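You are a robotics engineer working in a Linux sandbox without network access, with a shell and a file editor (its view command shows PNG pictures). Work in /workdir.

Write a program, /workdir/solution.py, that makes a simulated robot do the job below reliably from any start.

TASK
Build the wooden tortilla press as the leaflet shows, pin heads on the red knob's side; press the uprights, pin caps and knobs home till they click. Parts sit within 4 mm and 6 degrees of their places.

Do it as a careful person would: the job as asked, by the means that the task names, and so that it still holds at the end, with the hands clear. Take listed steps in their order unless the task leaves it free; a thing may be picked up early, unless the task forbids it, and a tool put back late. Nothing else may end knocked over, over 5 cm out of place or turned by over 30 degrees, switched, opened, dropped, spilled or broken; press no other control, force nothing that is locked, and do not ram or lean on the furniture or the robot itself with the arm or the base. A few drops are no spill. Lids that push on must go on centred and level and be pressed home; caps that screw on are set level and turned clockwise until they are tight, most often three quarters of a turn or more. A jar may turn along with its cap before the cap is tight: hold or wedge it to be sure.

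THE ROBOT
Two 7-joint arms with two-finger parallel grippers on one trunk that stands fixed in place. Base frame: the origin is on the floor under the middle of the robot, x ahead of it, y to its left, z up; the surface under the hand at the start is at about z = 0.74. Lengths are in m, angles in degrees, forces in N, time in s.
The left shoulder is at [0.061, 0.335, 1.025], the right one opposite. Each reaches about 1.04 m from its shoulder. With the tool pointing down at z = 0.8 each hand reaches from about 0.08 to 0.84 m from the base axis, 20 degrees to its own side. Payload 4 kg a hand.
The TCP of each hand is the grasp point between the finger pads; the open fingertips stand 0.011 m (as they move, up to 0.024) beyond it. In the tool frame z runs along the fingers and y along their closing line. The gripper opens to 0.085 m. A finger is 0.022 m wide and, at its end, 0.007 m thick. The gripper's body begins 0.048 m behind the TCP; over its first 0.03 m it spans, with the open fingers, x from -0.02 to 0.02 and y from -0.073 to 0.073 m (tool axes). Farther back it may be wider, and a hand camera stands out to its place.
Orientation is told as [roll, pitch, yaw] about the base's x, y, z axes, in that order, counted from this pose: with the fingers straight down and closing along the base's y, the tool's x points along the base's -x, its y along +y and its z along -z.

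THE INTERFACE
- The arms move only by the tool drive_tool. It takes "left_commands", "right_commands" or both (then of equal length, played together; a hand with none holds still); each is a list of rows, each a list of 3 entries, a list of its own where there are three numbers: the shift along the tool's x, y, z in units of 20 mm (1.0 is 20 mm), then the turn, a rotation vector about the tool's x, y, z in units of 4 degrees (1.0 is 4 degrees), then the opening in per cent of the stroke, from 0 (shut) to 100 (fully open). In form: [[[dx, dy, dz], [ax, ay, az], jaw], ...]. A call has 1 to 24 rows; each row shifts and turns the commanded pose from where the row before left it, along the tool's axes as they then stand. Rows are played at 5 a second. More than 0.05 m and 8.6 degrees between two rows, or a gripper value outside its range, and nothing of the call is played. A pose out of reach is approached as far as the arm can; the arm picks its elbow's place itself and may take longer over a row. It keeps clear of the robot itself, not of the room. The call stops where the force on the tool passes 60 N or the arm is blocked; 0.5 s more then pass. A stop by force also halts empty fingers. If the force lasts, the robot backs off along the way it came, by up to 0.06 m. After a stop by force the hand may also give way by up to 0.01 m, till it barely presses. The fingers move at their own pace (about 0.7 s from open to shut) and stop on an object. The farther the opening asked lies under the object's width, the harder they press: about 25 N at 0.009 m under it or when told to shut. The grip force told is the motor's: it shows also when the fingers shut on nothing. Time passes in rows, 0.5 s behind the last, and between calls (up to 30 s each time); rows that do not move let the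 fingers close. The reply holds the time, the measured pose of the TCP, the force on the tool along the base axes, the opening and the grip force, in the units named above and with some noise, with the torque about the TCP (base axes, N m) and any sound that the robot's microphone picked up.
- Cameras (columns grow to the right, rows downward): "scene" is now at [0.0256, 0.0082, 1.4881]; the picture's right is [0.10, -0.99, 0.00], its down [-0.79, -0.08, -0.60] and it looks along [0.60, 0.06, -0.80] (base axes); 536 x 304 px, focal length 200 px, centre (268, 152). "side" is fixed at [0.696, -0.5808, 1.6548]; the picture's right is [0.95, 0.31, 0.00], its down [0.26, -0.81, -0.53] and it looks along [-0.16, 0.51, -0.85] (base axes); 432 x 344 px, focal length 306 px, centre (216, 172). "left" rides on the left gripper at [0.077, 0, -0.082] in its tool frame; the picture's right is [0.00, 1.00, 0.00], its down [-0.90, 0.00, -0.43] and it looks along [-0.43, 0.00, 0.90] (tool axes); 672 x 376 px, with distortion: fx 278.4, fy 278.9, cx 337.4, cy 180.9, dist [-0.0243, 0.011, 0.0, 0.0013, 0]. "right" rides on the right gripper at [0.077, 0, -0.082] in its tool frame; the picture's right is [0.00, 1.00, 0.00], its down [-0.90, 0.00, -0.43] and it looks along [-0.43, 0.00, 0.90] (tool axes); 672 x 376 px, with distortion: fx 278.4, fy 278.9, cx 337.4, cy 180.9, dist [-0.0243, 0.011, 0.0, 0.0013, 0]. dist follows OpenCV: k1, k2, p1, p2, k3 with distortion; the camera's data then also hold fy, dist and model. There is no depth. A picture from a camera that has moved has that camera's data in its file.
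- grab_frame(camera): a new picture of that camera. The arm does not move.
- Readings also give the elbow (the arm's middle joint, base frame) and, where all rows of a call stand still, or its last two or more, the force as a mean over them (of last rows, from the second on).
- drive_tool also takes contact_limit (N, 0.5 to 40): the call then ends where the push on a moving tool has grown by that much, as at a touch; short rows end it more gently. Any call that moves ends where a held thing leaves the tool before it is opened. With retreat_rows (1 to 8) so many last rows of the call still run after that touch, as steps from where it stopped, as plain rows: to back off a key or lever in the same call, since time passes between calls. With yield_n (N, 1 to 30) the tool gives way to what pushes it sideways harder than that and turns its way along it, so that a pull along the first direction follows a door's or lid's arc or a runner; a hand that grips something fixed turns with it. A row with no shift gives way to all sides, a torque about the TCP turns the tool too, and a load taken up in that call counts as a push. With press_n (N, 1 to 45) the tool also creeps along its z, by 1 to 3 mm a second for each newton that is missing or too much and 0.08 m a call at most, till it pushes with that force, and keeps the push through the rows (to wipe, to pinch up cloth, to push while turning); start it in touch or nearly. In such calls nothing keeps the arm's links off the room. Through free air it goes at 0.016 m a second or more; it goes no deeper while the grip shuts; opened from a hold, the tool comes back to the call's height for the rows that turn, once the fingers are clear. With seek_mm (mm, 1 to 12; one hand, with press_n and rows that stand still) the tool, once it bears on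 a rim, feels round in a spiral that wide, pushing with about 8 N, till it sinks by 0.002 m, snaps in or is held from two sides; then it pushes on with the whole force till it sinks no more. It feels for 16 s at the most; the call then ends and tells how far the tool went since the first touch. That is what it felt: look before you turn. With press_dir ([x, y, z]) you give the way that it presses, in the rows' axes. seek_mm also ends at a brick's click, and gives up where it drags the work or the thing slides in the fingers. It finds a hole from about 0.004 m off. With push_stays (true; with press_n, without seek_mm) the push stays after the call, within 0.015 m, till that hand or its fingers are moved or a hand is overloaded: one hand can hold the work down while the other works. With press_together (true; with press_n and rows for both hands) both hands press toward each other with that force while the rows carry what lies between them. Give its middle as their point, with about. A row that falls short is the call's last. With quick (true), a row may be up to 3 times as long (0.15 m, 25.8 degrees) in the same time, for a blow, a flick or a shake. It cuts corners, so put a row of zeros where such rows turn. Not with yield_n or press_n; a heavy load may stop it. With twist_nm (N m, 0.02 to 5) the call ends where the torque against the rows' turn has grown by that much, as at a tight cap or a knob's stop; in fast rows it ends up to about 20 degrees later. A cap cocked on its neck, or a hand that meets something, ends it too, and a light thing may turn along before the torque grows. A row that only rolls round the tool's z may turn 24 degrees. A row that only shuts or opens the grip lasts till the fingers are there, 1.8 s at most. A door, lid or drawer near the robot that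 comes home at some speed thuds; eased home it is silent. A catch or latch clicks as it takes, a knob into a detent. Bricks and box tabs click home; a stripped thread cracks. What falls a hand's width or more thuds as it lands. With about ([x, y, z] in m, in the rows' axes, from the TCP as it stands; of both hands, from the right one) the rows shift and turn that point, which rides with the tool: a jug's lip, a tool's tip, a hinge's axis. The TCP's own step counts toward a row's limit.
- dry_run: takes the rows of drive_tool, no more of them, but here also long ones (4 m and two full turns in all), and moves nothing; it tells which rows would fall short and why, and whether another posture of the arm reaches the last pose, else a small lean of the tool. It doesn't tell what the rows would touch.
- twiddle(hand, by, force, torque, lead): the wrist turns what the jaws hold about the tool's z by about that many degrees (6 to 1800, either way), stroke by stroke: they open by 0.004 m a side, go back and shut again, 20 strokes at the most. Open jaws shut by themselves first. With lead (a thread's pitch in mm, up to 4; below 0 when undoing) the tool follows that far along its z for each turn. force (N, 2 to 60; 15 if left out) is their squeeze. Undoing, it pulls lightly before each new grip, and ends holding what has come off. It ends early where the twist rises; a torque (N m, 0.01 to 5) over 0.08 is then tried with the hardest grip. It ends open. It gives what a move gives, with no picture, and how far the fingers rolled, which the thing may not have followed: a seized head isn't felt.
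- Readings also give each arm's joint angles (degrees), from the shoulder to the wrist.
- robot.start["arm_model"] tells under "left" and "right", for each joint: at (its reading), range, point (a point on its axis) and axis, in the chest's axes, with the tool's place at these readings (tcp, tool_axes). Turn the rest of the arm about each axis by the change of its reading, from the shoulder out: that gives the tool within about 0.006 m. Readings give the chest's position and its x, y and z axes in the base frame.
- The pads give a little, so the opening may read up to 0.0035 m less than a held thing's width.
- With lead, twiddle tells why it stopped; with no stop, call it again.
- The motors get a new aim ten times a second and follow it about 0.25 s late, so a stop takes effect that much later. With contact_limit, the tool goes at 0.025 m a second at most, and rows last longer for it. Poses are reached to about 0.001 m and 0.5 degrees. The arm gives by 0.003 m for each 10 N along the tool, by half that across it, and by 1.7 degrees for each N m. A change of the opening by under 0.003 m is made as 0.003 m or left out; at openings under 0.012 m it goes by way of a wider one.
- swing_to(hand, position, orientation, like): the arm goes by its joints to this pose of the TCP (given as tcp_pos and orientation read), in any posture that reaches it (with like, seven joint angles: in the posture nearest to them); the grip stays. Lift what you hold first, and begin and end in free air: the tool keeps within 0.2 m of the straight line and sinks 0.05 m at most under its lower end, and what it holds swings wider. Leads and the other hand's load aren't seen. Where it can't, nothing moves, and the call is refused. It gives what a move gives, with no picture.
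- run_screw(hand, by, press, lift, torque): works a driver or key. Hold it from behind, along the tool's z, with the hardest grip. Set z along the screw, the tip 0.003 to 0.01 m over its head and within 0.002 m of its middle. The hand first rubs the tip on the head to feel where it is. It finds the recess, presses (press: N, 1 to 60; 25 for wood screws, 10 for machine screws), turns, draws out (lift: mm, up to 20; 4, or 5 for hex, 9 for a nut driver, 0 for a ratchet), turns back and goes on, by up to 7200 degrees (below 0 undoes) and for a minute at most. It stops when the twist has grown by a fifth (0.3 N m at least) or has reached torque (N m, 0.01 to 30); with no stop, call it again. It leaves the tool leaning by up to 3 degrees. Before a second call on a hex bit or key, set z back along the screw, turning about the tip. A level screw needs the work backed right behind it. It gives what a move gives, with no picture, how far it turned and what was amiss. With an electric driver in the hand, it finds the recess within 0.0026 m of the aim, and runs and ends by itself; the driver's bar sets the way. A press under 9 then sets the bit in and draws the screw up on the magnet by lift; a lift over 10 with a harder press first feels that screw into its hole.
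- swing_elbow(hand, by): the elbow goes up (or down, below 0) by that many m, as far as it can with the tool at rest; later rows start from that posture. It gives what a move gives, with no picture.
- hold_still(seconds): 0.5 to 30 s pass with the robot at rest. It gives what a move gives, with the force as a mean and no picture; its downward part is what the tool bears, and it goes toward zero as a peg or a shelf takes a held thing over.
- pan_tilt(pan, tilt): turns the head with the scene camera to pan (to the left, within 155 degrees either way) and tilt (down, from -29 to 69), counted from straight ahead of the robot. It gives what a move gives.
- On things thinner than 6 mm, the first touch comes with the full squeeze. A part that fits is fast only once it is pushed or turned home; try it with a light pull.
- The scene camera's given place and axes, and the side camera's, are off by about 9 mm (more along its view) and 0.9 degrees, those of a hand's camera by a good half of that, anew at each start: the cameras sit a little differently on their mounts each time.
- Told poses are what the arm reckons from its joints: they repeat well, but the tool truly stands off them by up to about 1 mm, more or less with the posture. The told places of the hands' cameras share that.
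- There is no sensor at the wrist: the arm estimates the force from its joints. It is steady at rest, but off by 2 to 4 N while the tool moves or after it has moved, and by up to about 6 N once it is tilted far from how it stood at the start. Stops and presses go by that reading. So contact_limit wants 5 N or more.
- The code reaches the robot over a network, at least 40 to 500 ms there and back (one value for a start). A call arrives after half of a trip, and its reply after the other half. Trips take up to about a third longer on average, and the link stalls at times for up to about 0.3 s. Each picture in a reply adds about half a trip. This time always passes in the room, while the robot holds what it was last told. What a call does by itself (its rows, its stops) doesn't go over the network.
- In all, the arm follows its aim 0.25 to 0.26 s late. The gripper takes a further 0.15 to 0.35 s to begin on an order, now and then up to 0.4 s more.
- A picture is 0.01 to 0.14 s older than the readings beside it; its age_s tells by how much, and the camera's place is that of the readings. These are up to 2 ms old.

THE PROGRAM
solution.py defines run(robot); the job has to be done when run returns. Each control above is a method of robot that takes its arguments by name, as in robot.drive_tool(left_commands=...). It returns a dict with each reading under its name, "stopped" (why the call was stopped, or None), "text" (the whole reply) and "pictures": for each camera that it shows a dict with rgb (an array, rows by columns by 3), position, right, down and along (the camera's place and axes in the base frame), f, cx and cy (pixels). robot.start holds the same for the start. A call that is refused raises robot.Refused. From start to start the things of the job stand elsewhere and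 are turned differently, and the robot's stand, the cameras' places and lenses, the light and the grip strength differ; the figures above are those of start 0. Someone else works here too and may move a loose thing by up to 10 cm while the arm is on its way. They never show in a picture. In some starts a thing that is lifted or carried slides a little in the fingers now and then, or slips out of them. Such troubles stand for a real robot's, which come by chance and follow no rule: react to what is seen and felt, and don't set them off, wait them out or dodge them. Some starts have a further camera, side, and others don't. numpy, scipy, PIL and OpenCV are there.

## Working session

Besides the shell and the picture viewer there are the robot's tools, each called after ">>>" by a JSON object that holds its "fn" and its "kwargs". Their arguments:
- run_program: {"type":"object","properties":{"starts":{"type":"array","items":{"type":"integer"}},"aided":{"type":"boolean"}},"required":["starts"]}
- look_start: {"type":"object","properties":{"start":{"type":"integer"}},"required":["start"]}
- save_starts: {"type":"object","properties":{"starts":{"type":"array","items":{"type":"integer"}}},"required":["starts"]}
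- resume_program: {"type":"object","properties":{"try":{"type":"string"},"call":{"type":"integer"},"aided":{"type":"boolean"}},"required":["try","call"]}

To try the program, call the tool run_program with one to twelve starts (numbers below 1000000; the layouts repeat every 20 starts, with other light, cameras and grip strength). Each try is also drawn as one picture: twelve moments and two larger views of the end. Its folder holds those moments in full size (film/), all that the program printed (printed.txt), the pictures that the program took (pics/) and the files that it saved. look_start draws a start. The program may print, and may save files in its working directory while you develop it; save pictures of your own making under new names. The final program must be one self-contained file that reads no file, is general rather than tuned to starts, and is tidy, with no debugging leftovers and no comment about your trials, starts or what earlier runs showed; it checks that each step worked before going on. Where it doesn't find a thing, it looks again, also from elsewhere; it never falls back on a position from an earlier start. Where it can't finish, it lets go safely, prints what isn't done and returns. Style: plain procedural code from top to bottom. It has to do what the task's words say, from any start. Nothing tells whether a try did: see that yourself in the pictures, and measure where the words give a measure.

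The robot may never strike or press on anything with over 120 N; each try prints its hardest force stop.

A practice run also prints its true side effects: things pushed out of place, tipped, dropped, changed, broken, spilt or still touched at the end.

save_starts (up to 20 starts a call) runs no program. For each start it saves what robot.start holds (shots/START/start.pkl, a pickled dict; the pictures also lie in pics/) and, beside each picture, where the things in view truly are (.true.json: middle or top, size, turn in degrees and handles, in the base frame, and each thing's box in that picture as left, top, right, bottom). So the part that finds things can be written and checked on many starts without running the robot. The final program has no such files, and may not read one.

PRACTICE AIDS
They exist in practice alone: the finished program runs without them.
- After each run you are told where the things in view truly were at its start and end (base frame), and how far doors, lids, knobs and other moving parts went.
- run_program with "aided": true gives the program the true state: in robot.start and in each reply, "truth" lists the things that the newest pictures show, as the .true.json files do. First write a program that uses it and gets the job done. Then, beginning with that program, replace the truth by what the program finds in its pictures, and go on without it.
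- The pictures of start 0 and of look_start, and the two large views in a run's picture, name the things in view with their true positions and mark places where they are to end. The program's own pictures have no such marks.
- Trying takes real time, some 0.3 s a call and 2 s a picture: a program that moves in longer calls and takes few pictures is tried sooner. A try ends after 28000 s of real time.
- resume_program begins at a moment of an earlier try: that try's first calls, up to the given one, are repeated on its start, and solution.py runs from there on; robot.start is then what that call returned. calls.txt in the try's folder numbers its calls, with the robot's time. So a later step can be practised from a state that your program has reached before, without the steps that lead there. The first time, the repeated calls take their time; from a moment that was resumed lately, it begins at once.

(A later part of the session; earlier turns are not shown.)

```bash
cd /workdir; cat p5_c_task.py
```

```text
# ---------------------------------------------------------------- taking, laying down and sliding

ARM_GIVE = 0.0005     # m for each N
MOST_TROUBLES = 9     # in a row
PECKS = 0.0012 * np.array([(0, 0), (1, 0), (-1, 0), (0, 1), (0, -1), (2, 0), (-2, 0), (0, 0)])


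def actual_grasp(hand):
    return {**NOW[hand + " grasp"], "pose": inv(HELD[hand][1])}


def bounds(view, name, pose):
    pixels = project(view, carry(pose, shape(name)["corners"]))[0]
    return np.array([pixels.min(0), pixels.max(0)])


def check_grip(hand, view):
    """Finds out from the picture how the part sits in the fingers now, where enough of it shows."""
    (name, grip), here = HELD[hand], view["tools"][hand]
    check_hold(hand)
    quality, pose = refit(name, [view], world(), [here @ grip], freedom((0.001, 0.0006, 0.001), (0.6, 1.5, 0.6), here[:3, :3]))
    dbg("grip", name, quality, *grip_change(here, grip, pose))
    if quality < 0.55:
        starts = [here @ shift(x, 0, z) @ turn(EY, angle) @ grip
                  for x, z in [(0, 0)] + list(circle(0.006, 6)) for angle in (-12, 0, 12)]
        better, slid = refit(name, [view], world(), starts, freedom((0.003, 0.0003, 0.003), (1, 6, 1), here[:3, :3]))
        dbg("grip again", name, better, *grip_change(here, grip, slid), np.abs(bounds(view, name, slid) - bounds(view, name, pose)).max())
        if better > max(SEEN, quality + 0.15) and np.abs(bounds(view, name, slid) - bounds(view, name, pose)).max() > 3:
            quality, pose = better, slid
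    if quality > 0.25:
        HELD[hand] = name, inv(here) @ pose


def open_up(hand):
    """Opens the empty fingers as far as there is room, out of the camera's way."""
    maps = ground()
    set_jaws(hand, next((wide for wide in (STROKE, 0.06, 0.04) if np.isfinite(crowding(maps, tool(hand)[None], wide)[0])), gap(hand)))


def sight(hand, name=None, free=ON_TABLE):
    """Takes a picture, and corrects from it the poses of what the hand holds and of the named part."""
    view = snap(hand)
    if hand in HELD:
        check_grip(hand, view)
    need(name is None or confirm(name, [view], free=free, least=0.3), f"the {name} isn't where it was")
    dbg("sight", view["id"], truth_of(name), truth_of(HELD.get(hand, [None])[0]))
    return view


def feel(hand, goal, limit=7):
    """Moves gently to the goal or to the first touch; tells how far short it stopped."""
    slide(hand, goal, 0.005, contact_limit=limit)
    return apart(tool(hand), goal)[0]


def rise(hand, by=HOVER):
    slide(hand, within_reach(hand, moved(tool(hand), by * EZ), 0, 0.73), 0.02)


def close_on(choice, onward=()):
    """Brings the hand down around the part and shuts it; returns the tool's pose in the part's frame."""
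    name, hand = choice["name"], choice["hand"]
    dbg("take", name, hand, "cost", choice["cost"], "lean", lean_of(choice["grasp"]["pose"]), lean_of(choice["tool"]), "open", choice["opening"], choice.get("layover") is not None)
    offset = inv(PARTS[name]) @ choice["tool"]
    park(OTHER[hand])
    need(go(hand, [moved(choice["tool"], HOVER * EZ), choice["tool"], *onward]), f"the {hand} arm can't get to the {name}")
    set_jaws(hand, choice["opening"])
    sight(hand, name)
    goal = PARTS[name] @ offset
    settle(hand, moved(goal, 0.035 * EZ))
    need(feel(hand, goal) < 0.0025, f"the fingers met something beside the {name}")
    settle(hand, goal)
    set_jaws(hand, 0)
    NOW[hand + " grasp"] = choice["grasp"]
    dbg("shut", gap(hand), NOW[hand + "_gripper_force"], F(hand))
    need(holds_on(hand), f"the fingers missed the {name}")
    return offset


def take(choice):
    name, hand = choice["name"], choice["hand"]
    NOW["choice"] = choice
    HELD[hand] = name, inv(close_on(choice))
    NOW[hand + " origin"] = PARTS.pop(name)
    rise(hand)
    sight(hand)


def release(hand, opening, back=(0, 0, 0)):
    """Opens the fingers, draws them back by the shift and takes them up; returns the part's name."""
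    name, grip = HELD.pop(hand)
    note(name, tool(hand) @ grip)
    set_jaws(hand, opening)
    if np.any(back):
        slide(hand, moved(tool(hand), back), 0.01)
    rise(hand)
    return name


def lay_down(hand, first=()):
    """Lays the held part down in the first of these poses that the hand can manage; else on any free place,
    or back where it came from. Where the fingers stand out under it, it is let go just over the place."""
    park(OTHER[hand])
    name, maps = load(hand), ground(load(hand))
    places = layovers(name, maps)
    for pose, drop in [(p, 0) for p in [*first, *places, NOW[hand + " origin"]]] + [(p, z) for z in (0.004, 0.009) for p in places]:
        (cost,), ((goal,),), (opening,) = at_rest(hand, name, [actual_grasp(hand)], moved(pose, drop * EZ), RELEASE_ROOM, maps)
        resting = goal @ HELD[hand][1]
        if np.isfinite(cost) and go(hand, [moved(goal, 0.03 * EZ), goal], maps):
            check_grip(hand, snap(hand))
            feel(hand, moved(resting @ inv(HELD[hand][1]), -0.0005 * EZ), 5)
            release(hand, opening)
            note(name, moved(resting, -drop * EZ))
            sight(hand, name)
            return
    need(False, f"there is no place to lay the {name} down")


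def push_direction(hand, direction):
    return list(tool(hand)[:3, :3].T @ direction)


def reach_for(name, face, most, by=(0, 0, 0), hands=HANDS):
    """Takes the fingertips of one of the hands over a face of the part, looks at it once more and shuts them.
    Returns the hand and its pose on the face, in the part's frame."""
    maps = ground()
    options = [(cost, hand, pose) for hand in hands for pose, cost in zip(*pokes(hand, face, maps, most, by))]
    for _, hand, pose in sorted(options, key=lambda o: o[0])[:24:2]:
        if OTHER[hand] in hands:
            park(OTHER[hand])
        near = moved(pose, 0.015 * face[:3, 2])
        if go(hand, [moved(near, 0.03 * EZ), near, moved(pose, by)], maps):
            dbg("poke", name, hand, lean_of(pose), _)
            offset = inv(PARTS[name]) @ pose
            open_up(hand)
            sight(hand, *(("base", ON_BASE) if name in BUILT else (name,)))
            set_jaws(hand, 0)
            return hand, offset
    need(False, f"no hand can get to the {name}")


def top_of(name):
    spot = carry(PARTS[name], EZ * PIN_HEAD / 2) if name in PIN_SHAFT else middle_of(name)
    return frame(at=np.append(spot[:2], height_at(heights({name: PARTS[name]}), spot)))


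def touch_top(name, most, by=(0, 0, 0)):
    """Sets the shut fingertips of a hand on top of the part; returns the hand."""
    hand, offset = reach_for(name, top_of(name), most, by)
    slide(hand, moved(PARTS[name] @ offset, 0.01 * EZ))
    need(feel(hand, moved(PARTS[name] @ offset, -0.005 * EZ), 5) < 0.01, f"the fingers met something above the {name}")
    return hand


def follow_up(hand, name, by):
    """Lifts the hand from a part that it slid, and looks where the part is now."""
    rise(hand, 0.07)
    note(name, moved(PARTS[name], by))
    open_up(hand)
    starts = [moved(PARTS[name], -share * by) for share in (0, 0.1, 0.2, 0.35)]
    need(confirm(name, [snap(hand)], starts, ON_TABLE, 0.6), f"the {name} didn't slide as it should")


def drag(name, by):
    """Slides a light part over the table, with the shut fingertips pressed on its top."""
    dbg("drag", name, by)
    hand = touch_top(name, 45, by)
    press = {"press_n": 8, "press_dir": push_direction(hand, -EZ)}
    drive(hand, [], rest=3, **press)
    slide(hand, moved(tool(hand), by), 0.005, **press)
    follow_up(hand, name, by)


def draw_base_near():
    """If the base's far end is hard to reach, pulls the base nearer by a pair of its mortises or by an upright."""
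    far = carry(PARTS["base"], shape("base")["corners"])[:, 0].max()
    ways = [np.array([-x, y, 0]) for x in np.arange(far - 0.67, 0.025, -0.015) for y in (0, 0.012, -0.012, 0.03, -0.03)]
    ways = clear_slides("base", ways) if far > 0.72 and not HELD else []
    handles = ["base"] + [name for name in HOME if kind(name) in ("cheek", "post")] if ways else []
    choice = min((easiest(name, ((0.0018, 0),) if name == "base" else PICK_ROOM) for name in handles),
                 key=lambda c: c["cost"], default={"cost": np.inf})
    if np.isfinite(choice["cost"]):
        hand = choice["hand"]
        close_on(choice, [moved(choice["tool"], ways[0])])
        start = tool(hand)
        slide(hand, moved(start, ways[0]), 0.005, contact_limit=30)
        by = (tool(hand) - start)[:3, 3] * (1, 1, 0)
        dbg("pulled", ways[0], by, F(hand))
        set_jaws(hand, choice["opening"])
        follow_up(hand, "base", by)


def loose_parts():
    return [name for name in PARTS if name not in BUILT and name not in FLOORED]


def turn_up(choice):
    """Turns the lever up from its side: it is set on one edge, past its balance, and wiped over by the upper finger."""
    name, hand = choice["name"], choice["hand"]
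    up = np.sign(PARTS[name][2, 0])
    edge = np.array([-0.012 * up, 0, -0.013])
    take(choice)
    maps = ground(name)
    for pose in layovers(name, maps):
        tipped, back = pose @ frame(at=edge) @ turn(EY, -40 * up) @ frame(at=-edge), 0.035 * up * pose[:3, 0]
        (cost,), ((_, goal),), (opening,) = holds(hand, name, [actual_grasp(hand)], np.array([[moved(tipped, back), tipped]]), RELEASE_ROOM[:2], maps)
        if np.isfinite(cost) and go(hand, [moved(goal, 0.03 * EZ), goal, moved(goal, back)], maps):
            feel(hand, moved(goal, -0.0005 * EZ), 5)
            release(hand, opening, back)
            note(name, pose)
            sight(hand, name)
            return
    need(False, f"there is no room to turn the {name} up")


def set_aside(name):
    """Lays the part on a free place, if it can be grasped."""
    choice = easiest(name)
    if np.isfinite(choice["cost"]):
        take(choice)
        lay_down(choice["hand"])
    return np.isfinite(choice["cost"])


def unblock(name, goal):
    """Where no grasp serves: turns the lever up, lays elsewhere what lies close to the part or to its goal, or nudges the part."""
    choice = easiest(name)
    if name == "lever" and np.isfinite(choice["cost"]) and not choice["grasp"]["final"]:
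        return turn_up(choice)
    spots, near = (goal[None, :3, 3], 0.15) if np.isfinite(choice["cost"]) else (carry(PARTS[name], part_cloud(name)), 0.04)
    others = [(clearance(other, carry(inv(PARTS[other]), spots)).min(), other) for other in loose_parts() if other != name]
    if not any(set_aside(other) for distance, other in sorted(others) if distance < near):
        ways = clear_slides(name, 0.04 * slide_ways(name))
        need(ways, f"the {name} can't be grasped")
        drag(name, ways[len(ways) // 2])


def on_base(name):
    """Whether the part lies on the base, or leans on it."""
    points = carry(inv(PARTS["base"]) @ PARTS[name], part_cloud(name))
    return ((np.abs(points) < shape("base")["size"] / 2)[:, :2].all(1) & (points[:, 2] > -0.003)).mean() > 0.1


def fetch(part, goal, extra):
    """Gets a part of this kind into a hand, gripped so that it can go to its goal."""
    for _ in range(6):
        names = [name for name in loose_parts() if kind(name) == part]
        need(names, f"no {part} is found")
        choice = min((plan(name, goal, extra) for name in names), key=lambda o: (o["cost"] - 9 * on_base(o["name"]), o["pick"]))
        (cost, by), name = min((best_slide(name), name) for name in names) if choice["pick"] > 2.5 else ((np.inf, None), None)
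        if cost + 2 < choice["pick"]:
            drag(name, np.array(by))
        elif np.isinf(choice["cost"]):
            unblock(choice["name"], goal)
        else:
            take(choice)
            if choice["layover"] is None:
                return
            lay_down(choice["hand"], [choice["layover"]])
    need(False, f"no good grip on a {part} is found")


# ---------------------------------------------------------------- the steps of the leaflet

def step(part, seat, host="base"):
    return {"part": part, "seat": seat, "host": host}


PIN_STEPS = {"long pin": step("long pin", shift(CHEEK_X + 0.009, SLOT_Y, CHEEK_HOLE) @ turn(EY, 90)),
             "short pin": step("short pin", shift(POST_X + 0.009, -SLOT_Y, POST_HOLE) @ turn(EY, 90))}


def pair(part, x, y):
    """The steps for two uprights, the farther one first."""
    return [step(part, shift(side * x, y, 0)) for side in sorted((1, -1), key=lambda s: -s * PARTS["base"][0, 0])]


def leaflet_steps():
    return (pair("cheek", CHEEK_X, SLOT_Y)
            + [step("plate", np.eye(4)),
               PIN_STEPS["long pin"],
               step("cap", shift(0, 0, -2 * CHEEK_X - 0.018) @ turn(EY, 180), "long pin"),
               step("red knob", frame(at=PLATE_PEG), "plate")]
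            + pair("post", POST_X, -SLOT_Y)
            + [step("lever", shift(0, -SLOT_Y, POST_HOLE)),
               PIN_STEPS["short pin"],
               step("cap", shift(0, 0, -2 * POST_X - 0.018) @ turn(EY, 180), "short pin"),
               step("green knob", frame(at=LEVER_PEG), "lever")])


def goal_of(job):
    return PARTS[job["host"]] @ job["seat"]


def bring(job):
    """Takes the held part over its place. Returns the hand, and notes in the job the part's turn about its axis,
    how far short of home the fingers must stop, and their opening for letting go."""
    hand, = HELD
    park(OTHER[hand])
    name, maps = load(hand), ground(load(hand))
    (cost,), ((waiting, inmost),), (opening,) = at_goal(hand, name, [actual_grasp(hand)], goal_of(job), maps)
    dbg("bring", name, cost, opening, lean_of(waiting))
    need(np.isfinite(cost), f"the {name} can't go to its place in this grip")
    off = inv(goal_of(job)) @ inmost @ HELD[hand][1]
    job.update(spin=frame(off[:3, :3]), short=off[2, 3], opening=opening)
    hover = moved(waiting, 0.025 * EZ)
    vantages = [hover]
    if name == "plate":     # it hides the base from straight above
        vantages = [moved(hover, PARTS["base"][:3, :3] @ (x, 0.015, 0)) for x in (0.1, -0.1)]
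        vantages = [moved(pose, EZ * max(0, 0.02 - headroom(maps[-1], pose[None] @ HELD[hand][1], part_cloud(name))[0]))
                    for pose in sorted(vantages, key=lambda pose: np.linalg.norm(pose[:3, 3] - ARM[hand]["shoulder"]))]
    need(any(go(hand, [pose, hover, waiting, inmost], maps) for pose in vantages),
         f"the {hand} arm can't get to the place of the {name}")
    return hand


def tool_for(hand, job, out):
    """The tool's pose when the held part stands so far out from its place."""
    return goal_of(job) @ shift(0, 0, out) @ job["spin"] @ inv(HELD[hand][1])


def line_up(hand, job):
    """Sets the held part just before its place, by two pictures of both."""
    out = travel(load(hand))
    sight(hand, "base", ON_BASE)
    settle(hand, moved(tool_for(hand, job, out + 0.005), 0.02 * EZ))
    settle(hand, tool_for(hand, job, out + 0.005))
    view = sight(hand)
    need(confirm("base", [view], free=FINE, least=0.3), "the base isn't where it was")
    if job["host"] in HINGED:
        confirm_hinged(job["host"], [view])
    settle(hand, tool_for(hand, job, out + 0.003))


def short_of_home(name, job):
    """How far the part stands out from its place, how far it is off to the side, and by how many degrees it is askew."""
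    off = inv(goal_of(job)) @ world()[name]
    if name in HINGED:
        hole = np.array([0, SLOT_Y, CHEEK_HOLE]) * (name == "plate")
        return off[2, 3], np.linalg.norm((carry(off, hole) - hole)[:2]), apart(off, np.eye(4))[1]
    return off[2, 3], np.linalg.norm(off[:2, 3]), np.degrees(np.arccos(min(off[2, 2], 1)))


def press(hand, direction, push, **options):
    drive(hand, [], rest=8, press_n=push, press_dir=push_direction(hand, direction), **options)


def get_in(hand, job):
    """Slides the held part into its place as far as the fingers may go. Where it catches on the rim, it is tried
    a little to the sides, first along the camera's line of sight, and at last in a spiral.
    It is drawn out again unless it went in, with the base still in its place."""
    name, inward, aside = load(hand), -goal_of(job)[:3, 2], np.zeros(3)
    across = unit(np.cross(inward, goal_of(job)[:3, 3] - (tool(hand) @ MOUNT[hand])[:3, 3]))
    for attempt, peck in enumerate(PECKS):
        if attempt and short_of_home(name, job)[0] > 0.7 * travel(name):
            aside = peck @ [np.cross(across, inward), across]
            settle(hand, moved(tool_for(hand, job, travel(name) + 0.003), aside))
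        feel(hand, moved(tool_for(hand, job, job["short"] - 0.001), aside))
        dbg("felt", rel(job, hand), F(hand))
        check_hold(hand)
        if short_of_home(name, job)[0] >= job["short"] + 0.004:
            press(hand, inward, 10, **({"seek_mm": 4} if attempt == len(PECKS) - 1 else {}))
            dbg("pressed", rel(job, hand), F(hand))
        out = short_of_home(name, job)[0]
        if out < job["short"] + 0.004:
            break
    quality = refit("base", [snap(hand)], world(), [PARTS["base"]], FINE)[0]
    dbg("base check", name, quality)
    if out > job["short"] + 0.004 or quality < 0.25:
        slide(hand, moved(tool(hand), -inward * max(0.0, travel(name) + 0.005 - out)), 0.01)
        need(False, f"the {name} doesn't go into its place")


def leave(hand, job):
    """Lets go of the part in its place, and looks how it sits there; returns its name."""
    outward = goal_of(job)[:3, 2]
    name = release(hand, job["opening"], outward * min(travel(load(hand)) + 0.005 - job["short"], 0.03) * (outward[2] < 0.5))
    BUILT[name] = inv(PARTS["base"]) @ PARTS[name]
    look_over(hand, name, job)
    return name


def seated(name, job, out=0.0):
    """The part's pose when it is true to its place, but stands so far out."""
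    off = inv(goal_of(job)) @ PARTS[name]
    yaw = np.degrees(np.arctan2(off[1, 0], off[0, 0]))
    return goal_of(job) @ shift(0, 0, out) @ turn(EZ, yaw if kind(name) in ROUND else 180 * round(yaw / 180))


def look_over(hand, name, job):
    """Finds out from a picture how the part sits in its place."""
    open_up(hand)
    out = short_of_home(name, job)[0]
    left_at, out = PARTS[name] @ shift(0, 0, max(-out, 0)), max(out, 0) * (name not in HINGED)
    note(name, seated(name, job, out))
    view = sight(hand, "base", ON_BASE)
    if job["host"] in HINGED:
        confirm_hinged(job["host"], [view])
    free = freedom((0.002, 0.002, 0.0003 if name in HINGED else 0.002), (0.3, 0.3, 1.5), PARTS[name][:3, :3])
    need(confirm(name, [view], [seated(name, job, out), left_at], free, 0.33), f"the {name} isn't in its place")
    dbg("sits", name, rel(job, None, name), truth_of(name))


def plug(job, name):
    """An upright or a knob: set in its place and pressed till it clicks."""
    NOW["clicked"] = False
    if name is None:
        hand = bring(job)
        line_up(hand, job)
        get_in(hand, job)
        press(hand, -EZ, 36)
        dbg("pressed home", rel(job, hand), F(hand))
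        name = leave(hand, job)
    if not NOW["clicked"]:
        hand = touch_top(name, 30)
        press(hand, -EZ, 44)
        rise(hand)
        note(name, seated(name, job))
        look_over(hand, name, job)
    return name


def lay_in(job, name):
    """The plate or the lever: laid between its uprights, with its hole in line with theirs."""
    if name is None:
        hand = bring(job)
        line_up(hand, job)
        get_in(hand, job)
        name = leave(hand, job)
    return name


def end_face(name):
    """The outer end of a pin's head or of a cap."""
    return PARTS[name] @ shift(0, 0, shape(name)["corners"][:, 2].max())


def push_end(name, job, hands=HANDS):
    """Pushes a pin or a cap gently towards home with the shut fingertips, and stays there; returns the hand."""
    hand, offset = reach_for(name, end_face(name), 90, hands=hands)
    slide(hand, moved(PARTS[name] @ shift(0, 0, 0.015) @ offset, 0.01 * EZ))
    settle(hand, PARTS[name] @ shift(0, 0, 0.006) @ offset)
    feel(hand, seated(name, job, -0.001) @ offset)
    note(name, seated(name, job, (inv(goal_of(job)) @ tool(hand) @ inv(offset))[2, 3]))
    dbg("pushed", rel(job, None, name), F(hand))
    return hand


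def leave_end(hand, name):
    slide(hand, moved(tool(hand), 0.01 * PARTS[name][:3, 2]))
    rise(hand)


def run_through(job, name):
    """A pin: led through the holes, then pushed up to its head."""
    if name is None:
        hand = bring(job)
        line_up(hand, job)
        get_in(hand, job)
        name = leave(hand, job)
    hand = push_end(name, job)
    leave_end(hand, name)
    look_over(hand, name, job)
    return name


def shift_both(shifts):
    count = int(max(np.linalg.norm(by) for by in shifts.values()) / 0.002) + 2
    act("drive_tool", **{hand + "_commands": [[list(tool(hand)[:3, :3].T @ by / count / 0.02), [0, 0, 0], jaw(hand)]] * count
                         + still_rows(hand, 2) for hand, by in shifts.items()})


def squeeze(hand, inward):
    """Presses both hands towards each other, ever harder, till a click is heard; then eases them off together."""
    resting = {h: force(h) for h in HANDS}
    sunk = {h: np.zeros(3) for h in HANDS}
    for push in (14, 22, 29, 36, 42, 46, 46):
        shifts = {h: ARM_GIVE * (force(h) - resting[h] + push * inward * (1 if h == hand else -1)) for h in HANDS}
        shift_both(shifts)
        sunk = {h: sunk[h] + shifts[h] for h in HANDS}
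        dbg("squeeze", push, *[(F(h), (sunk[h] * 1000).round(1), tool(h)[:3, 3]) for h in HANDS])
        if NOW["clicked"] or NOW["stopped"]:
            break
    shift_both({h: -sunk[h] for h in HANDS})
    dbg("eased", *[(F(h), tool(h)[:3, 3]) for h in HANDS])


def cap_pin(job, name):
    """A cap: pushed on the pin's end till it clicks, while the other hand backs the pin's head."""
    NOW["clicked"], host = False, job["host"]
    if name is None:
        hand = bring(job)
        push_end(host, PIN_STEPS[host], [OTHER[hand]])
        line_up(hand, job)
        get_in(hand, job)
        squeeze(hand, -goal_of(job)[:3, 2])
        leave_end(OTHER[hand], host)
        name = leave(hand, job)
    if not NOW["clicked"]:
        hand = OTHER[push_end(host, PIN_STEPS[host])]
        push_end(name, job, [hand])
        squeeze(hand, -goal_of(job)[:3, 2])
        leave_end(OTHER[hand], host)
        leave_end(hand, name)
        look_over(hand, name, job)
    return name


METHODS = {"cheek": plug, "post": plug, "red knob": plug, "green knob": plug, "plate": lay_in, "lever": lay_in,
           "long pin": run_through, "short pin": run_through, "cap": cap_pin}


def occupant(job):
    """The part that already stands in the step's place, home or not."""
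    for name in [name for name in PARTS if kind(name) == job["part"] and name not in HOME]:
        out, aside, askew = short_of_home(name, job)
        if name in HINGED:
            if abs(out) < 0.003 and aside < 0.0018 and askew < 2:
                return name
        elif -0.003 < out < travel(name) - 0.004 and aside < 0.004 and askew < 8:
            return name
    return None


def carry_out(job):
    need(job["host"] in PARTS, f"the {job['host']} isn't found")
    for hand in list(HELD):
        if (kind(load(hand)) != job["part"] or occupant(job)
                or np.isinf(at_goal(hand, load(hand), [actual_grasp(hand)], goal_of(job), ground(load(hand)))[0][0])):
            lay_down(hand)
    draw_base_near()
    name = occupant(job)
    for other in [other for other in BUILT if other not in HOME]:
        del BUILT[other]
    if name is not None:
        BUILT[name] = inv(PARTS["base"]) @ PARTS[name]
    elif not HELD:
        for other in [other for other in loose_parts() if kind(other) != job["part"] and on_base(other)]:
            set_aside(other)
        extra = dict.fromkeys(HANDS, 0.0)
        for hand in HANDS if job["part"] == "cap" else ():
            crossed = ARM[hand]["side"] * goal_of(job)[1, 2] < -0.4
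            extra[hand] = min(pokes(OTHER[hand], end_face(job["host"]), ground())[1], default=np.inf) + 10 * crossed
        fetch(job["part"], goal_of(job), extra)
    name = METHODS[job["part"]](job, name)
    need(occupant(job) == name and short_of_home(name, job)[0] < 0.003, f"the {name} isn't fully in its place")
    if name not in HINGED:
        note(name, seated(name, job))
    HOME.append(name)


# ---------------------------------------------------------------- the whole job

def clear_hands():
    """Lifts both hands from the work; fingers that hold no known part open first."""
    for hand in HANDS:
        if hand in HELD and not holds_on(hand):
            LOST[load(hand)] = tool(hand) @ HELD[hand][1]
            del HELD[hand]
        if tool(hand)[2, 3] < TABLE["z"] + 0.16:
            if hand not in HELD and gap(hand) > 0.004 and NOW[hand + "_gripper_force"] > 5:
                set_jaws(hand, gap(hand) + 0.008)
            rise(hand, 0.03 if hand in HELD else 0.07)


def recover(troubles):
    """Makes ready for a new attempt after so many troubles in a row. A part that nothing holds in its place yet is
    doubted. The one that gave trouble is mostly laid down, and looked at anew."""
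    if HOME and HOME[-1] in (*HINGED, *PIN_SHAFT) and len(BUILT) == len(HOME):
        HOME.pop()
    clear_hands()
    offset, was = 0.03 * (troubles % 3 - 1), PARTS["base"]
    for hand in list(HELD):
        take_stock(offset)
        if troubles % 3 == 2 or troubles == 1 and apart(was, PARTS["base"])[0] > 0.01:
            return
        lay_down(hand)
    if FAILED and FAILED[-1]["name"] not in BUILT:
        forget(FAILED[-1]["name"])
    take_stock(offset)


def stand_down():
    """Lays down what the hands still hold, and takes them away from the work."""
    clear_hands()
    for hand in list(HELD):
        lay_down(hand)
    for hand in HANDS:
        park(hand)


def run(robot):
    NOW.update(robot.start, robot=robot)
    load_arms(robot.start)
    steps, furthest, troubles, shaken = [], 0, 0, False
    dbg(dev_start(robot, steps))
    while len(HOME) < max(len(steps), 1) and troubles < MOST_TROUBLES:
        try:
            if not steps:
                get_bearings(0.03 * ((troubles + 1) % 3 - 1))
                steps = leaflet_steps()
            elif shaken:
                recover(troubles)
            dbg("STEP", len(HOME), steps[len(HOME)]["part"])
            checkpoint("step", steps=steps)
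            carry_out(steps[len(HOME)])
            shaken = False
        except (RuntimeError, robot.Refused) as trouble:
            print("Trouble:", trouble)
            dbg("TROUBLE", trouble)
            troubles, shaken = troubles + 1, True
            FAILED.extend(filter(None, [NOW.pop("choice", None)]))
        if len(HOME) > furthest:
            furthest, troubles = len(HOME), 0
            FAILED.clear()
    try:
        stand_down()
    except (RuntimeError, robot.Refused) as trouble:
        print("Trouble:", trouble)
    left = [job["part"] for job in steps[len(HOME):]] if steps else ["everything"]
    print("Not done: " + ", ".join(left) if left else "The press is built.")
```

```bash
cd /workdir; cat p4_arm.py
```

```text
# ---------------------------------------------------------------- what is known

NOW = {}        # the robot and its latest readings
ARM = {}        # each arm's joints
PARTS = {}      # the pose of every part that is not in a hand
HELD = {}       # hand: (part, its pose in the tool frame)
BUILT = {}      # the parts on the base, and their poses in its frame
LOST = {}       # the last known poses of the parts that are missing
HOME = []       # the parts that are fully in their places, in the order of the steps
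TABLE = {"z": 0.74}


def need(condition, trouble):
    if not condition:
        raise RuntimeError(trouble)


def act(control, **arguments):
    NOW.update(getattr(NOW["robot"], control)(**arguments))
    NOW["clicked"] = NOW.get("clicked") or any(line.startswith("heard") and ("snap" in line or "click" in line)
                                               for line in NOW["text"].splitlines())
    return NOW


def tool(hand):
    rotation = Rotation.from_euler("xyz", NOW[hand + "_orientation"], degrees=True).as_matrix()
    return frame(rotation @ TOOL_DOWN, NOW[hand + "_tcp_pos"])


def gap(hand):
    return NOW[hand + "_finger_gap"]


def force(hand):
    return np.array(NOW[hand + "_force"])


def joints(hand):
    return np.radians(NOW[hand + "_joint angles"])


def load(hand):
    return HELD[hand][0] if hand in HELD else None


def holds_on(hand):
    return abs(gap(hand) - NOW[hand + " grasp"]["width"] + 0.001) < 0.005


def check_hold(hand):
    need(hand not in HELD or holds_on(hand), f"the {load(hand)} has slipped out of the fingers")


def world():
    return {**PARTS, **{name: tool(hand) @ grip for hand, (name, grip) in HELD.items()}}


def snap(hand):
    drive(hand, [], rest=1)
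    picture = act("grab_frame", camera=hand)["pictures"][hand]
    tools = {h: tool(h) for h in HANDS}
    axes = np.array([picture["right"], picture["down"], picture["along"]]).T
    tools[hand][:3, :3] = Rotation.from_matrix(axes @ CAMERA_AXES.T).as_matrix()
    return make_view(hand, picture, tools, {h: gap(h) for h in HANDS})


# ---------------------------------------------------------------- the arms' joints

UPPER_ARM, FOREARM, WRIST = 0.4208, 0.3143, 0.3095
SWIVELS = np.radians(np.arange(-40, 81, 10))
STATION_YAWS = (0, 50, -50, 100, -100)


def load_arms(start):
    chest = frame(np.array(start["chest axes"]).T, start["chest position"])
    for hand in HANDS:
        told = start["arm_model"][hand]
        point, axis = carry(chest, np.array(told["point"])), unit(np.array(told["axis"]) @ chest[:3, :3].T)
        ARM[hand] = {"at": np.radians(told["at"]), "range": np.radians(told["range"]), "point": point, "axis": axis,
                     "tool": chest @ frame(np.array(told["tool_axes"]).T, told["tcp"]),
                     "shoulder": np.append(point[0, :2], point[1, 2]), "sense": np.sign(axis[0, 2]),
                     "side": 1 if hand == "left" else -1}


def forward(hand, angles):
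    """For rows of joint angles: the tool's rotation and place, each joint's axis and place."""
    arm, axes, points = ARM[hand], [], []
    rotation, offset = np.tile(np.eye(3), (len(angles), 1, 1)), 0
    for j in range(7):
        axes.append(rotation @ arm["axis"][j])
        points.append(rotation @ arm["point"][j] + offset)
        rotation = rotation @ Rotation.from_rotvec(np.outer(angles[:, j] - arm["at"][j], arm["axis"][j])).as_matrix()
        offset = points[-1] - rotation @ arm["point"][j]
    return rotation @ arm["tool"][:3, :3], rotation @ arm["tool"][:3, 3] + offset, np.stack(axes, 1), np.stack(points, 1)


def follow(hand, angles, paths):
    """The joint angles along each path, with the least joint motion, as the robot moves them."""
    track = []
    for goal in paths.transpose(1, 0, 2, 3):
        for _ in range(3):
            rotation, place, axes, points = forward(hand, angles)
            error = np.hstack([goal[:, :3, 3] - place, rotvec(goal[:, :3, :3] @ rotation.transpose(0, 2, 1))])
            jacobian = np.concatenate([np.cross(axes, place[:, None] - points), axes], axis=2)
            step = jacobian @ np.linalg.solve(jacobian.transpose(0, 2, 1) @ jacobian + 2e-5 * np.eye(6), error[..., None])
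            angles = angles + np.clip(step[..., 0], -0.4, 0.4)
        track.append(np.where(np.abs(error).max(1, keepdims=True) < 0.003, angles, 9.0))
    return np.stack(track, 1)


def leeway(hand, angles):
    """How many degrees each joint is from the end of its useful range."""
    low, high = ARM[hand]["range"].T
    return np.degrees(np.minimum(angles - low, high - angles)) - (0, 15, 0, 8, 0, 0, 0)


def strain(hand, angles):
    """A cost for joints near their ends; infinite where they pass them."""
    margin = leeway(hand, angles)
    cost = (np.maximum(0, 1 - margin / (20, 20, 20, 20, 20, 12, 20)) ** 2).sum(-1)
    return np.where(margin.min(-1) > 2, cost, np.inf)


def postures(hand, poses):
    """Joint angles that reach each pose, for every swivel of the elbow, and their costs."""
    def angle(a, b, about):
        return np.arctan2((np.cross(a, b) * about).sum(-1), (a * b).sum(-1))

    arm = ARM[hand]
    along, across = poses[:, None, :3, 2], poses[:, None, :3, 1]
    line = poses[:, None, :3, 3] - WRIST * along - arm["shoulder"]
    span = np.linalg.norm(line, axis=-1, keepdims=True)
    ahead = (span ** 2 + UPPER_ARM ** 2 - FOREARM ** 2) / (2 * span)
    outward = unit(np.cross(EZ, line))
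    bulge = np.cos(SWIVELS)[:, None] * np.cross(unit(line), outward) + np.sin(SWIVELS)[:, None] * outward * arm["side"]
    upper = unit(ahead * unit(line) + np.sqrt(np.maximum(UPPER_ARM ** 2 - ahead ** 2, 1e-8)) * bulge)
    fore = unit(line - UPPER_ARM * upper)
    shoulder, elbow, wrist = unit(np.cross(EZ, upper)), unit(np.cross(upper, fore)), unit(np.cross(fore, along))
    angles = np.stack([angle(EY, shoulder, EZ) * arm["sense"], angle(EZ, upper, shoulder),
                       -angle(shoulder, elbow, upper) * arm["sense"], angle(upper, fore, elbow),
                       -angle(elbow, wrist, fore) * arm["sense"], angle(fore, along, wrist),
                       -angle(wrist, -across, along) * arm["sense"]], axis=-1)
    awkward = 0.25 * (SWIVELS - 0.3) ** 2 + np.exp(-(angles[..., 5] / 0.3) ** 2)
    return angles, np.where(span[..., 0] < UPPER_ARM + FOREARM, strain(hand, angles) + awkward, np.inf)


# ---------------------------------------------------------------- free space

CELL, MAP_CORNER, MAP_CELLS = 0.0015, np.array([0.0, -0.9]), (800, 1200)
MARGINS = (0.0015, 0.0045, 0.009, 0.018)
CLOUDS = {}


def heights(poses):
    """The height of the table and of the given parts, over a grid."""
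    top = np.full(MAP_CELLS, TABLE["z"], np.float32)
    for pose, body in placed_solids(poses, poses):
        cells = (carry(pose, body["corners"])[:, :2] - MAP_CORNER) / CELL
        (i0, j0), (i1, j1) = np.clip([cells.min(0), cells.max(0) + 2], 0, MAP_CELLS).astype(int)
        x, y = np.arange(i0, i1)[:, None] * CELL + MAP_CORNER[0], np.arange(j0, j1) * CELL + MAP_CORNER[1]
        low, high = np.full((i1 - i0, j1 - j0), -9.0), np.full((i1 - i0, j1 - j0), 9.0)
        for plane in body["planes"] @ inv(pose):
            level = -(plane[0] * x + plane[1] * y + plane[3]) / (plane[2] if abs(plane[2]) > 1e-6 else 1e-6)
            low, high = (np.maximum(low, level), high) if plane[2] < -1e-6 else (low, np.minimum(high, level))
        top[i0:i1, j0:j1] = np.maximum(top[i0:i1, j0:j1], np.where(high >= low, high, 0))
    return top


def height_at(top, points):
    i, j = (np.clip((points[..., k] - MAP_CORNER[k]) / CELL + 0.5, 0, MAP_CELLS[k] - 1).astype(np.int32) for k in (0, 1))
    return top[i, j]


def ground(without=None):
    """Height maps of all parts but one, widened by each of the margins."""
    top = heights({name: pose for name, pose in world().items() if name != without})
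    if "board" in PARTS:
        i, j = ((PARTS["board"][:2, 3] + (-0.08, 0.22) - MAP_CORNER) / CELL).astype(int)
        top[i:, j:] = np.maximum(top[i:, j:], TABLE["z"] + 0.22)    # other people's things, beside the parts board
    maps = []
    for before, margin in zip((0,) + MARGINS, MARGINS):
        width = 2 * round((margin - before) / CELL) + 1
        top = cv2.dilate(top, cv2.getStructuringElement(cv2.MORPH_ELLIPSE, (width, width)))
        maps.append(top)
    return maps


def hand_cloud(opening):
    """Points on the fingers, and on the rest of the hand, in the tool frame."""
    key = round(opening, 3)
    if key not in CLOUDS:
        fingers = [solid(points) for points in finger_bodies(key)]
        CLOUDS[key] = skin(fingers[:4], 0.003), np.vstack([skin(fingers[4:], 0.008), HAND_SKIN])
    return CLOUDS[key]


def burden(hand):
    """Points on the hand and on what it holds, in the tool frame."""
    return np.vstack(hand_cloud(gap(hand)) + ((carry(HELD[hand][1], part_cloud(load(hand))),) if hand in HELD else ()))


def part_cloud(name):
    if kind(name) not in CLOUDS:
        CLOUDS[kind(name)] = skin(shape(name)["solids"], 0.008 if kind(name) == "plate" else 0.004)
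    return CLOUDS[kind(name)]


HAND_SKIN = skin([solid(points) for points in HAND_BODIES], 0.012)


def headroom(top, poses, cloud):
    """For each pose, how far the cloud's lowest point is over the height map."""
    result = np.zeros(len(poses))
    for k in range(0, len(poses), 200):
        some = poses[k:k + 200].astype(np.float32)
        points = (some[:, :3, :3] @ cloud.T.astype(np.float32) + some[:, :3, 3:]).transpose(0, 2, 1)
        result[k:k + 200] = (points[..., 2] - height_at(top, points)).min(1)
    return result


def crowding(maps, poses, opening):
    """A cost for a hand that comes near to things; infinite where it would touch them."""
    fingers, body = hand_cloud(opening)
    total = np.zeros(len(poses))
    for cloud, levels, prices in ((body, maps[1:], (1.0, 0.35, 0.0)), (fingers, maps[:3], (0.8, 0.3, 0.0))):
        cost, alive = np.full(len(poses), np.inf), np.flatnonzero(np.isfinite(total))
        for level, (top, price) in enumerate(zip(levels, prices)):
            alive = alive[headroom(top, poses[alive], cloud) > (0.003 + 0.004 * level if cloud is body else 0.0007)]
            cost[alive] = price
        total += cost
    return total


def limb(tool_poses, elbows):
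    """Balls that cover a hand and its forearm: their middles for each pose, and their radii."""
    balls = np.array([[0, 0, 0, 0.03], [0, 0.035, -0.06, 0.042], [0, -0.035, -0.06, 0.042], [0.08, 0, -0.1, 0.027],
                      [0.05, 0, -0.156, 0.055]] + [[0, 0, -z, 0.052] for z in np.linspace(0.11, WRIST, 5)])
    hand = balls[:, :3] @ tool_poses[:, :3, :3].transpose(0, 2, 1) + tool_poses[:, None, :3, 3]
    forearm = hand[:, -1:] + np.linspace(0.2, 1, 5)[:, None] * (elbows[:, None] - hand[:, -1:])
    return np.hstack([hand, forearm]), np.append(balls[:, 3], np.full(5, 0.055))


def arms_apart(one, other):
    (a, a_radius), (b, b_radius) = one, other
    return (np.linalg.norm(a[:, :, None] - b[:, None], axis=-1) - a_radius[:, None] - b_radius).min((1, 2))


def resting_limb(hand):
    return limb(tool(hand)[None], np.array([NOW[hand + "_elbow"]]))


# ---------------------------------------------------------------- moving

def line(a, b, step=0.04, degrees=8.0):
    """Poses from a (left out) to b."""
    distance, angle = apart(a, b)
    shares = np.linspace(0, 1, int(max(distance / step, angle / degrees)) + 2)[1:]
    about = rotvec(a[:3, :3].T @ b[:3, :3])
    return [frame(a[:3, :3] @ Rotation.from_rotvec(about * s).as_matrix(), a[:3, 3] + (b[:3, 3] - a[:3, 3]) * s) for s in shares]


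def chain(poses, step=0.04):
    return [poses[0]] + [pose for a, b in zip(poses, poses[1:]) for pose in line(a, b, step)]


def rows_along(start, path, jaw):
    return [[list(a[:3, :3].T @ (b[:3, 3] - a[:3, 3]) / 0.02), list(np.degrees(rotvec(a[:3, :3].T @ b[:3, :3])) / 4), jaw]
            for a, b in zip([start] + list(path), path)]


def jaw(hand):
    return NOW.get(hand + " jaw", 100.0)


def still_rows(hand, count):
    return [[[0, 0, 0], [0, 0, 0], jaw(hand)]] * count


def drive(hand, path, rest=0, **options):
    """Plays the path, and so many still rows behind it; tells whether it ran to its end."""
    rows = rows_along(tool(hand), list(path), jaw(hand)) + still_rows(hand, rest)
    for k in range(0, len(rows), 24):
        if act("drive_tool", **{hand + "_commands": rows[k:k + 24]}, **options)["stopped"]:
            return False
    return True


def slide(hand, goal, step=0.03, **options):
    return drive(hand, line(tool(hand), goal, step), **options)


def settle(hand, goal):
    """Takes up the last millimetre that friction and load leave."""
    for _ in range(3):
        distance, angle = apart(tool(hand), goal)
        if distance < 0.0004 and angle < 0.3:
            break
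        slide(hand, goal, rest=2)


def set_jaws(hand, opening):
    NOW[hand + " jaw"] = float(np.clip(opening / STROKE * 100, 0, 100))
    drive(hand, [], rest=3)


def wrist_span(hand, pose):
    return pose[:3, 3] - WRIST * pose[:3, 2] - ARM[hand]["shoulder"]


def within_reach(hand, pose, least, most):
    """The pose, moved level towards or from the shoulder till the wrist is within these distances of it."""
    out = wrist_span(hand, pose)
    flat = np.linalg.norm(out[:2])
    return moved(pose, out * (1, 1, 0) * (np.clip(flat, *np.sqrt(np.maximum(np.square([least, most]) - out[2] ** 2, (0, 0.1)))) / flat - 1))


def flight(hand, a, b, long_way, maps, cloud):
    """A path from a to b that rises clear of everything, rolling the tool the short or the long way round."""
    lean = np.cross(a[:3, 2], b[:3, 2])
    lean = unit(lean) * np.arctan2(np.linalg.norm(lean), a[:3, 2] @ b[:3, 2])
    roll = rotvec(a[:3, :3].T @ Rotation.from_rotvec(-lean).as_matrix() @ b[:3, :3])[2]
    roll -= long_way * np.copysign(2 * np.pi, roll)
    count = int(max(apart(a, b)[0] / 0.035, np.degrees(np.hypot(roll, np.linalg.norm(lean))) / 7.5)) + 2
    level = [frame(Rotation.from_rotvec(lean * s).as_matrix() @ a[:3, :3] @ turn(EZ, np.degrees(roll) * s)[:3, :3],
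                   a[:3, 3] + (b[:3, 3] - a[:3, 3]) * s) for s in np.linspace(0, 1, count)]
    spans = [np.linalg.norm(wrist_span(hand, pose)) for pose in (a, b)]
    for lift in np.arange(0, 0.33, 0.02):
        floor = min(a[2, 3], b[2, 3]) + lift
        raised = [within_reach(hand, moved(p, EZ * max(0, floor - p[2, 3])), min(0.42, *spans), max(0.705, *spans)) for p in level]
        if headroom(maps[-1], np.array(raised), cloud).min() > 0.022:
            path = [a] + raised[:1] * 2 * bool(lift) + raised[1:] + raised[-1:] * bool(lift) + [b]
            return chain(path, 0.045)[1:]
    return None


def path_cost(hand, angles, path, work):
    """What it costs the arm to play the path, and the work behind it, from these joint angles."""
    poses = np.array(list(path) + list(work))
    track = follow(hand, angles[None], poses[None])[0]
    costs = strain(hand, track)
    if not np.isfinite(costs).all():
        return np.inf
    elbows = forward(hand, track)[3][:, 3]
    room = arms_apart(limb(poses, elbows), resting_limb(OTHER[hand]))
    if room.min() < min(0.012, room[0] - 0.002) or elbows[:, 2].min() < TABLE["z"] + 0.24:
        return np.inf
    singular = np.exp(-(track[len(path):, 5] / 0.25) ** 2).max() + 3 * (track[-1, 5] < 0)
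    return costs[len(path):].max() + 0.3 * costs.max() + singular + 0.006 * len(path)


def passes_dry_run(hand, path):
    kept = [path[k] for k in np.unique(np.linspace(0, len(path) - 1, 24).round().astype(int))]
    try:
        reply = NOW["robot"].dry_run(**{hand + "_commands": rows_along(tool(hand), kept, jaw(hand))})
    except NOW["robot"].Refused:
        return False
    return hand + " hand would fall short" not in reply


def station(hand, pose, yaw):
    """A pose like this one but more upright, high up before the arm's own shoulder, where it can swing freely."""
    excess = np.degrees(np.arccos(np.clip(-pose[2, 2], -1, 1))) - 25
    rotation = (turn(EZ, yaw) @ turn(np.cross(EZ, pose[:3, 2]), max(excess, 0)) @ pose)[:3, :3]
    return frame(rotation, np.array([0.44, 0.30 * ARM[hand]["side"], TABLE["z"] + 0.33]) + 0.17 * rotation[:, 2] * (1, 1, 0))


def entries(hand, work, maps, cloud):
    """Joint angles at a station from which the arm reaches the work, each after its cost; the best first."""
    angles, costs = postures(hand, work[-1][None])
    seeds = angles[0][[k for k in np.argsort(costs[0])[:8] if np.isfinite(costs[0, k])]]
    found = []
    for yaw in STATION_YAWS if len(seeds) else ():
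        there = station(hand, work[0], yaw)
        back = flight(hand, work[0], there, False, maps, cloud)
        if back and sum(entry[0] < 0.6 for entry in found) < 4:
            starts = follow(hand, seeds, np.array([work[::-1] + back] * len(seeds)))[:, -1]
            found += [(path_cost(hand, start, back[::-1], work), start) for start in starts]
    return sorted(found, key=lambda entry: entry[0])


def way_out(hand, maps, cloud):
    """A path to a station, or else just high enough to swing from there; None if there is neither."""
    here = tool(hand)
    ends = [station(hand, here, yaw) for yaw in STATION_YAWS]
    ends += [within_reach(hand, frame(end[:3, :3], np.append(here[:2, 3], end[2, 3])), 0.42, 0.68) for end in ends + [frame(here[:3, :3], ends[0][:3, 3])]]
    paths = (flight(hand, here, end, False, maps, cloud) for end in ends)
    return next((path for path in paths if path and np.isfinite(path_cost(hand, joints(hand), path[:-1], path[-1:]))), None)


def loosen(hand, maps, cloud):
    """Takes an arm that is caught near the ends of its joints a short way to where it is freer and higher."""
    here, most = tool(hand), np.array([0.12, 0.12, 0.15, 0.6, 0.6, 0.6])
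    twists = most * np.random.default_rng(0).uniform((-1, -1, -0.3, -1, -1, -1), 1, (500, 6)) * np.linspace(0.3, 1, 500)[:, None]
    paths = np.array([[twisted(here, share * twist, here[:3, 3]) for share in np.linspace(0.1, 1, 10)] for twist in twists])
    tracks = follow(hand, np.tile(joints(hand), (len(paths), 1)), paths)
    costs = strain(hand, tracks[:, -1]) - 3 * twists[:, 2] + paths[:, -1, 2, 2]
    costs[(leeway(hand, tracks) < np.minimum(leeway(hand, joints(hand)), 2) - 0.5).any((1, 2))] = np.inf
    for k in np.argsort(costs)[:np.isfinite(costs).sum()]:
        room = arms_apart(limb(paths[k], forward(hand, tracks[k])[3][:, 3]), resting_limb(OTHER[hand]))
        clear = headroom(maps[1], np.array([here, *paths[k]]), cloud)
        if room.min() > min(0.012, room[0] - 0.002) and clear.min() > min(0.01, clear[0] - 0.001):
            return drive(hand, paths[k], rest=1)
    return False


def swing_to(hand, angles):
    rotation, place = forward(hand, angles[None])[:2]
    try:
        act("swing_to", hand=hand, position=list(place[0]), like=list(np.degrees(angles)),
            orientation=list(Rotation.from_matrix(rotation[0] @ TOOL_DOWN).as_euler("xyz", degrees=True)))
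    except NOW["robot"].Refused:
        return False
    return True


def swing(hand, work, maps, cloud, to_beat):
    """Changes the arm's posture at its station for one that suits the work, if that costs less than to_beat.
    Where the robot finds no way, other postures are tried, and then a way through the middle."""
    better = [angles for cost, angles in entries(hand, work, maps, cloud) if cost + 0.7 < to_beat]
    if not better:
        return False
    away = way_out(hand, maps, cloud)
    for _ in range(2):
        if away is None and loosen(hand, maps, cloud):
            away = way_out(hand, maps, cloud)
    if away is None or not drive(hand, away):
        return False
    if not any(swing_to(hand, angles) for angles in better[:4]):
        halfway, costs = postures(hand, station(hand, frame(TOOL_DOWN), 0)[None] @ [turn(EZ, yaw) for yaw in range(0, 360, 30)])
        nearest = (costs + np.abs(halfway - (joints(hand) + better[0]) / 2).sum(-1)).argmin()
        if swing_to(hand, halfway.reshape(-1, 7)[nearest]):
            any(swing_to(hand, angles) for angles in better[:8])
    return True


def go(hand, poses, maps=None):
    """Takes the tool over everything to the first pose, in a posture that also reaches the others."""
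    maps, cloud, work = maps or ground(load(hand)), burden(hand), chain(list(poses), 0.02)
    for may_swing in (True, False):
        check_hold(hand)
        paths = [flight(hand, tool(hand), work[0], long_way, maps, cloud) for long_way in (False, True)]
        options = sorted(((path_cost(hand, joints(hand), path, work), path) for path in paths if path), key=lambda o: o[0])
        best = options[0][0] if options else np.inf
        if may_swing and best > 0.9 and swing(hand, work, maps, cloud, best):
            continue
        for cost, path in options:
            if np.isfinite(cost) and passes_dry_run(hand, path + work):
                drive(hand, path, rest=1)
                check_hold(hand)
                distance, angle = apart(tool(hand), work[0])
                return distance < 0.008 and angle < 3
        if not (may_swing and np.isfinite(best) and swing(hand, work, maps, cloud, np.inf)):
            break
    return False


def park(hand):
    """Takes the hand to its own side: an empty one clear of the table, a full one low over it."""
    side = ARM[hand]["side"]
    places = np.array([(0.26, 0.56 * side, TABLE["z"] + 0.31)])
    if hand in HELD:
        places = box((0.5, 0.58), PARTS["base"][1, 3] + side * np.array([0.28, 0.33]), TABLE["z"] + np.arange(0.07, 0.25, 0.04))
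    if np.linalg.norm(tool(hand)[:3, 3] - places, axis=1).min() > 0.03:
        poses = np.array([frame(at=place) @ turn(EZ, yaw) @ frame(TOOL_DOWN) for place in places for yaw in range(0, 360, 30)])
        go_to_best(hand, poses, 5 * poses[:, 2, 3])


def go_to_best(hand, poses, costs):
    """Goes to one of the poses: a cheap one that suits the arm and isn't far from how it stands."""
    maps = ground(load(hand))
    angles, prices = postures(hand, poses)
    costs = costs + (prices + 0.12 * np.abs(angles - joints(hand)).sum(-1)).min(1)
    order = np.array([k for k in np.argsort(costs)[:300] if np.isfinite(costs[k])], int)
    order = order[headroom(maps[-1], poses[order], burden(hand)) > 0.015]
    order = order[arms_apart(limb(poses[order], poses[order, :3, 3] - WRIST * poses[order, :3, 2]), resting_limb(OTHER[hand])) > 0.03]
    return any(go(hand, [poses[k]], maps) for k in order[:4])


def view_poses(hand, target, distance, direction=-EZ):
    """Tool poses from which the camera sees the target, clear of the fingers, and how far each is off the direction."""
    rays = unit(np.array([direction + tilt * (np.cos(a) * EX + np.sin(a) * EY) for tilt in (0.2, 0.45, 0.8)
                          for a in np.radians(np.arange(0, 360, 45))] + [direction]))
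    poses, costs = [], []
    for row in (-0.3, -0.1, 0.1):
        sight = MOUNT[hand][:3, :3] @ unit(np.array([0, row, 1]))
        for ray in rays:
            aligned = frame(Rotation.align_vectors([ray], [sight])[0].as_matrix())
            for roll in range(0, 360, 30):
                poses.append(frame(at=target - distance * ray) @ turn(ray, roll) @ aligned @ frame(at=-MOUNT[hand][:3, 3]))
                costs.append(6 * (1 - ray @ unit(direction)) + abs(row + 0.1))
    return np.array(poses), np.array(costs)


def look(hand, target, distance, direction=-EZ):
    """A picture of the target from about that distance and direction, or None if the arm can't get there."""
    if not go_to_best(hand, *view_poses(hand, target, distance, direction)):
        return None
    return snap(hand)
```

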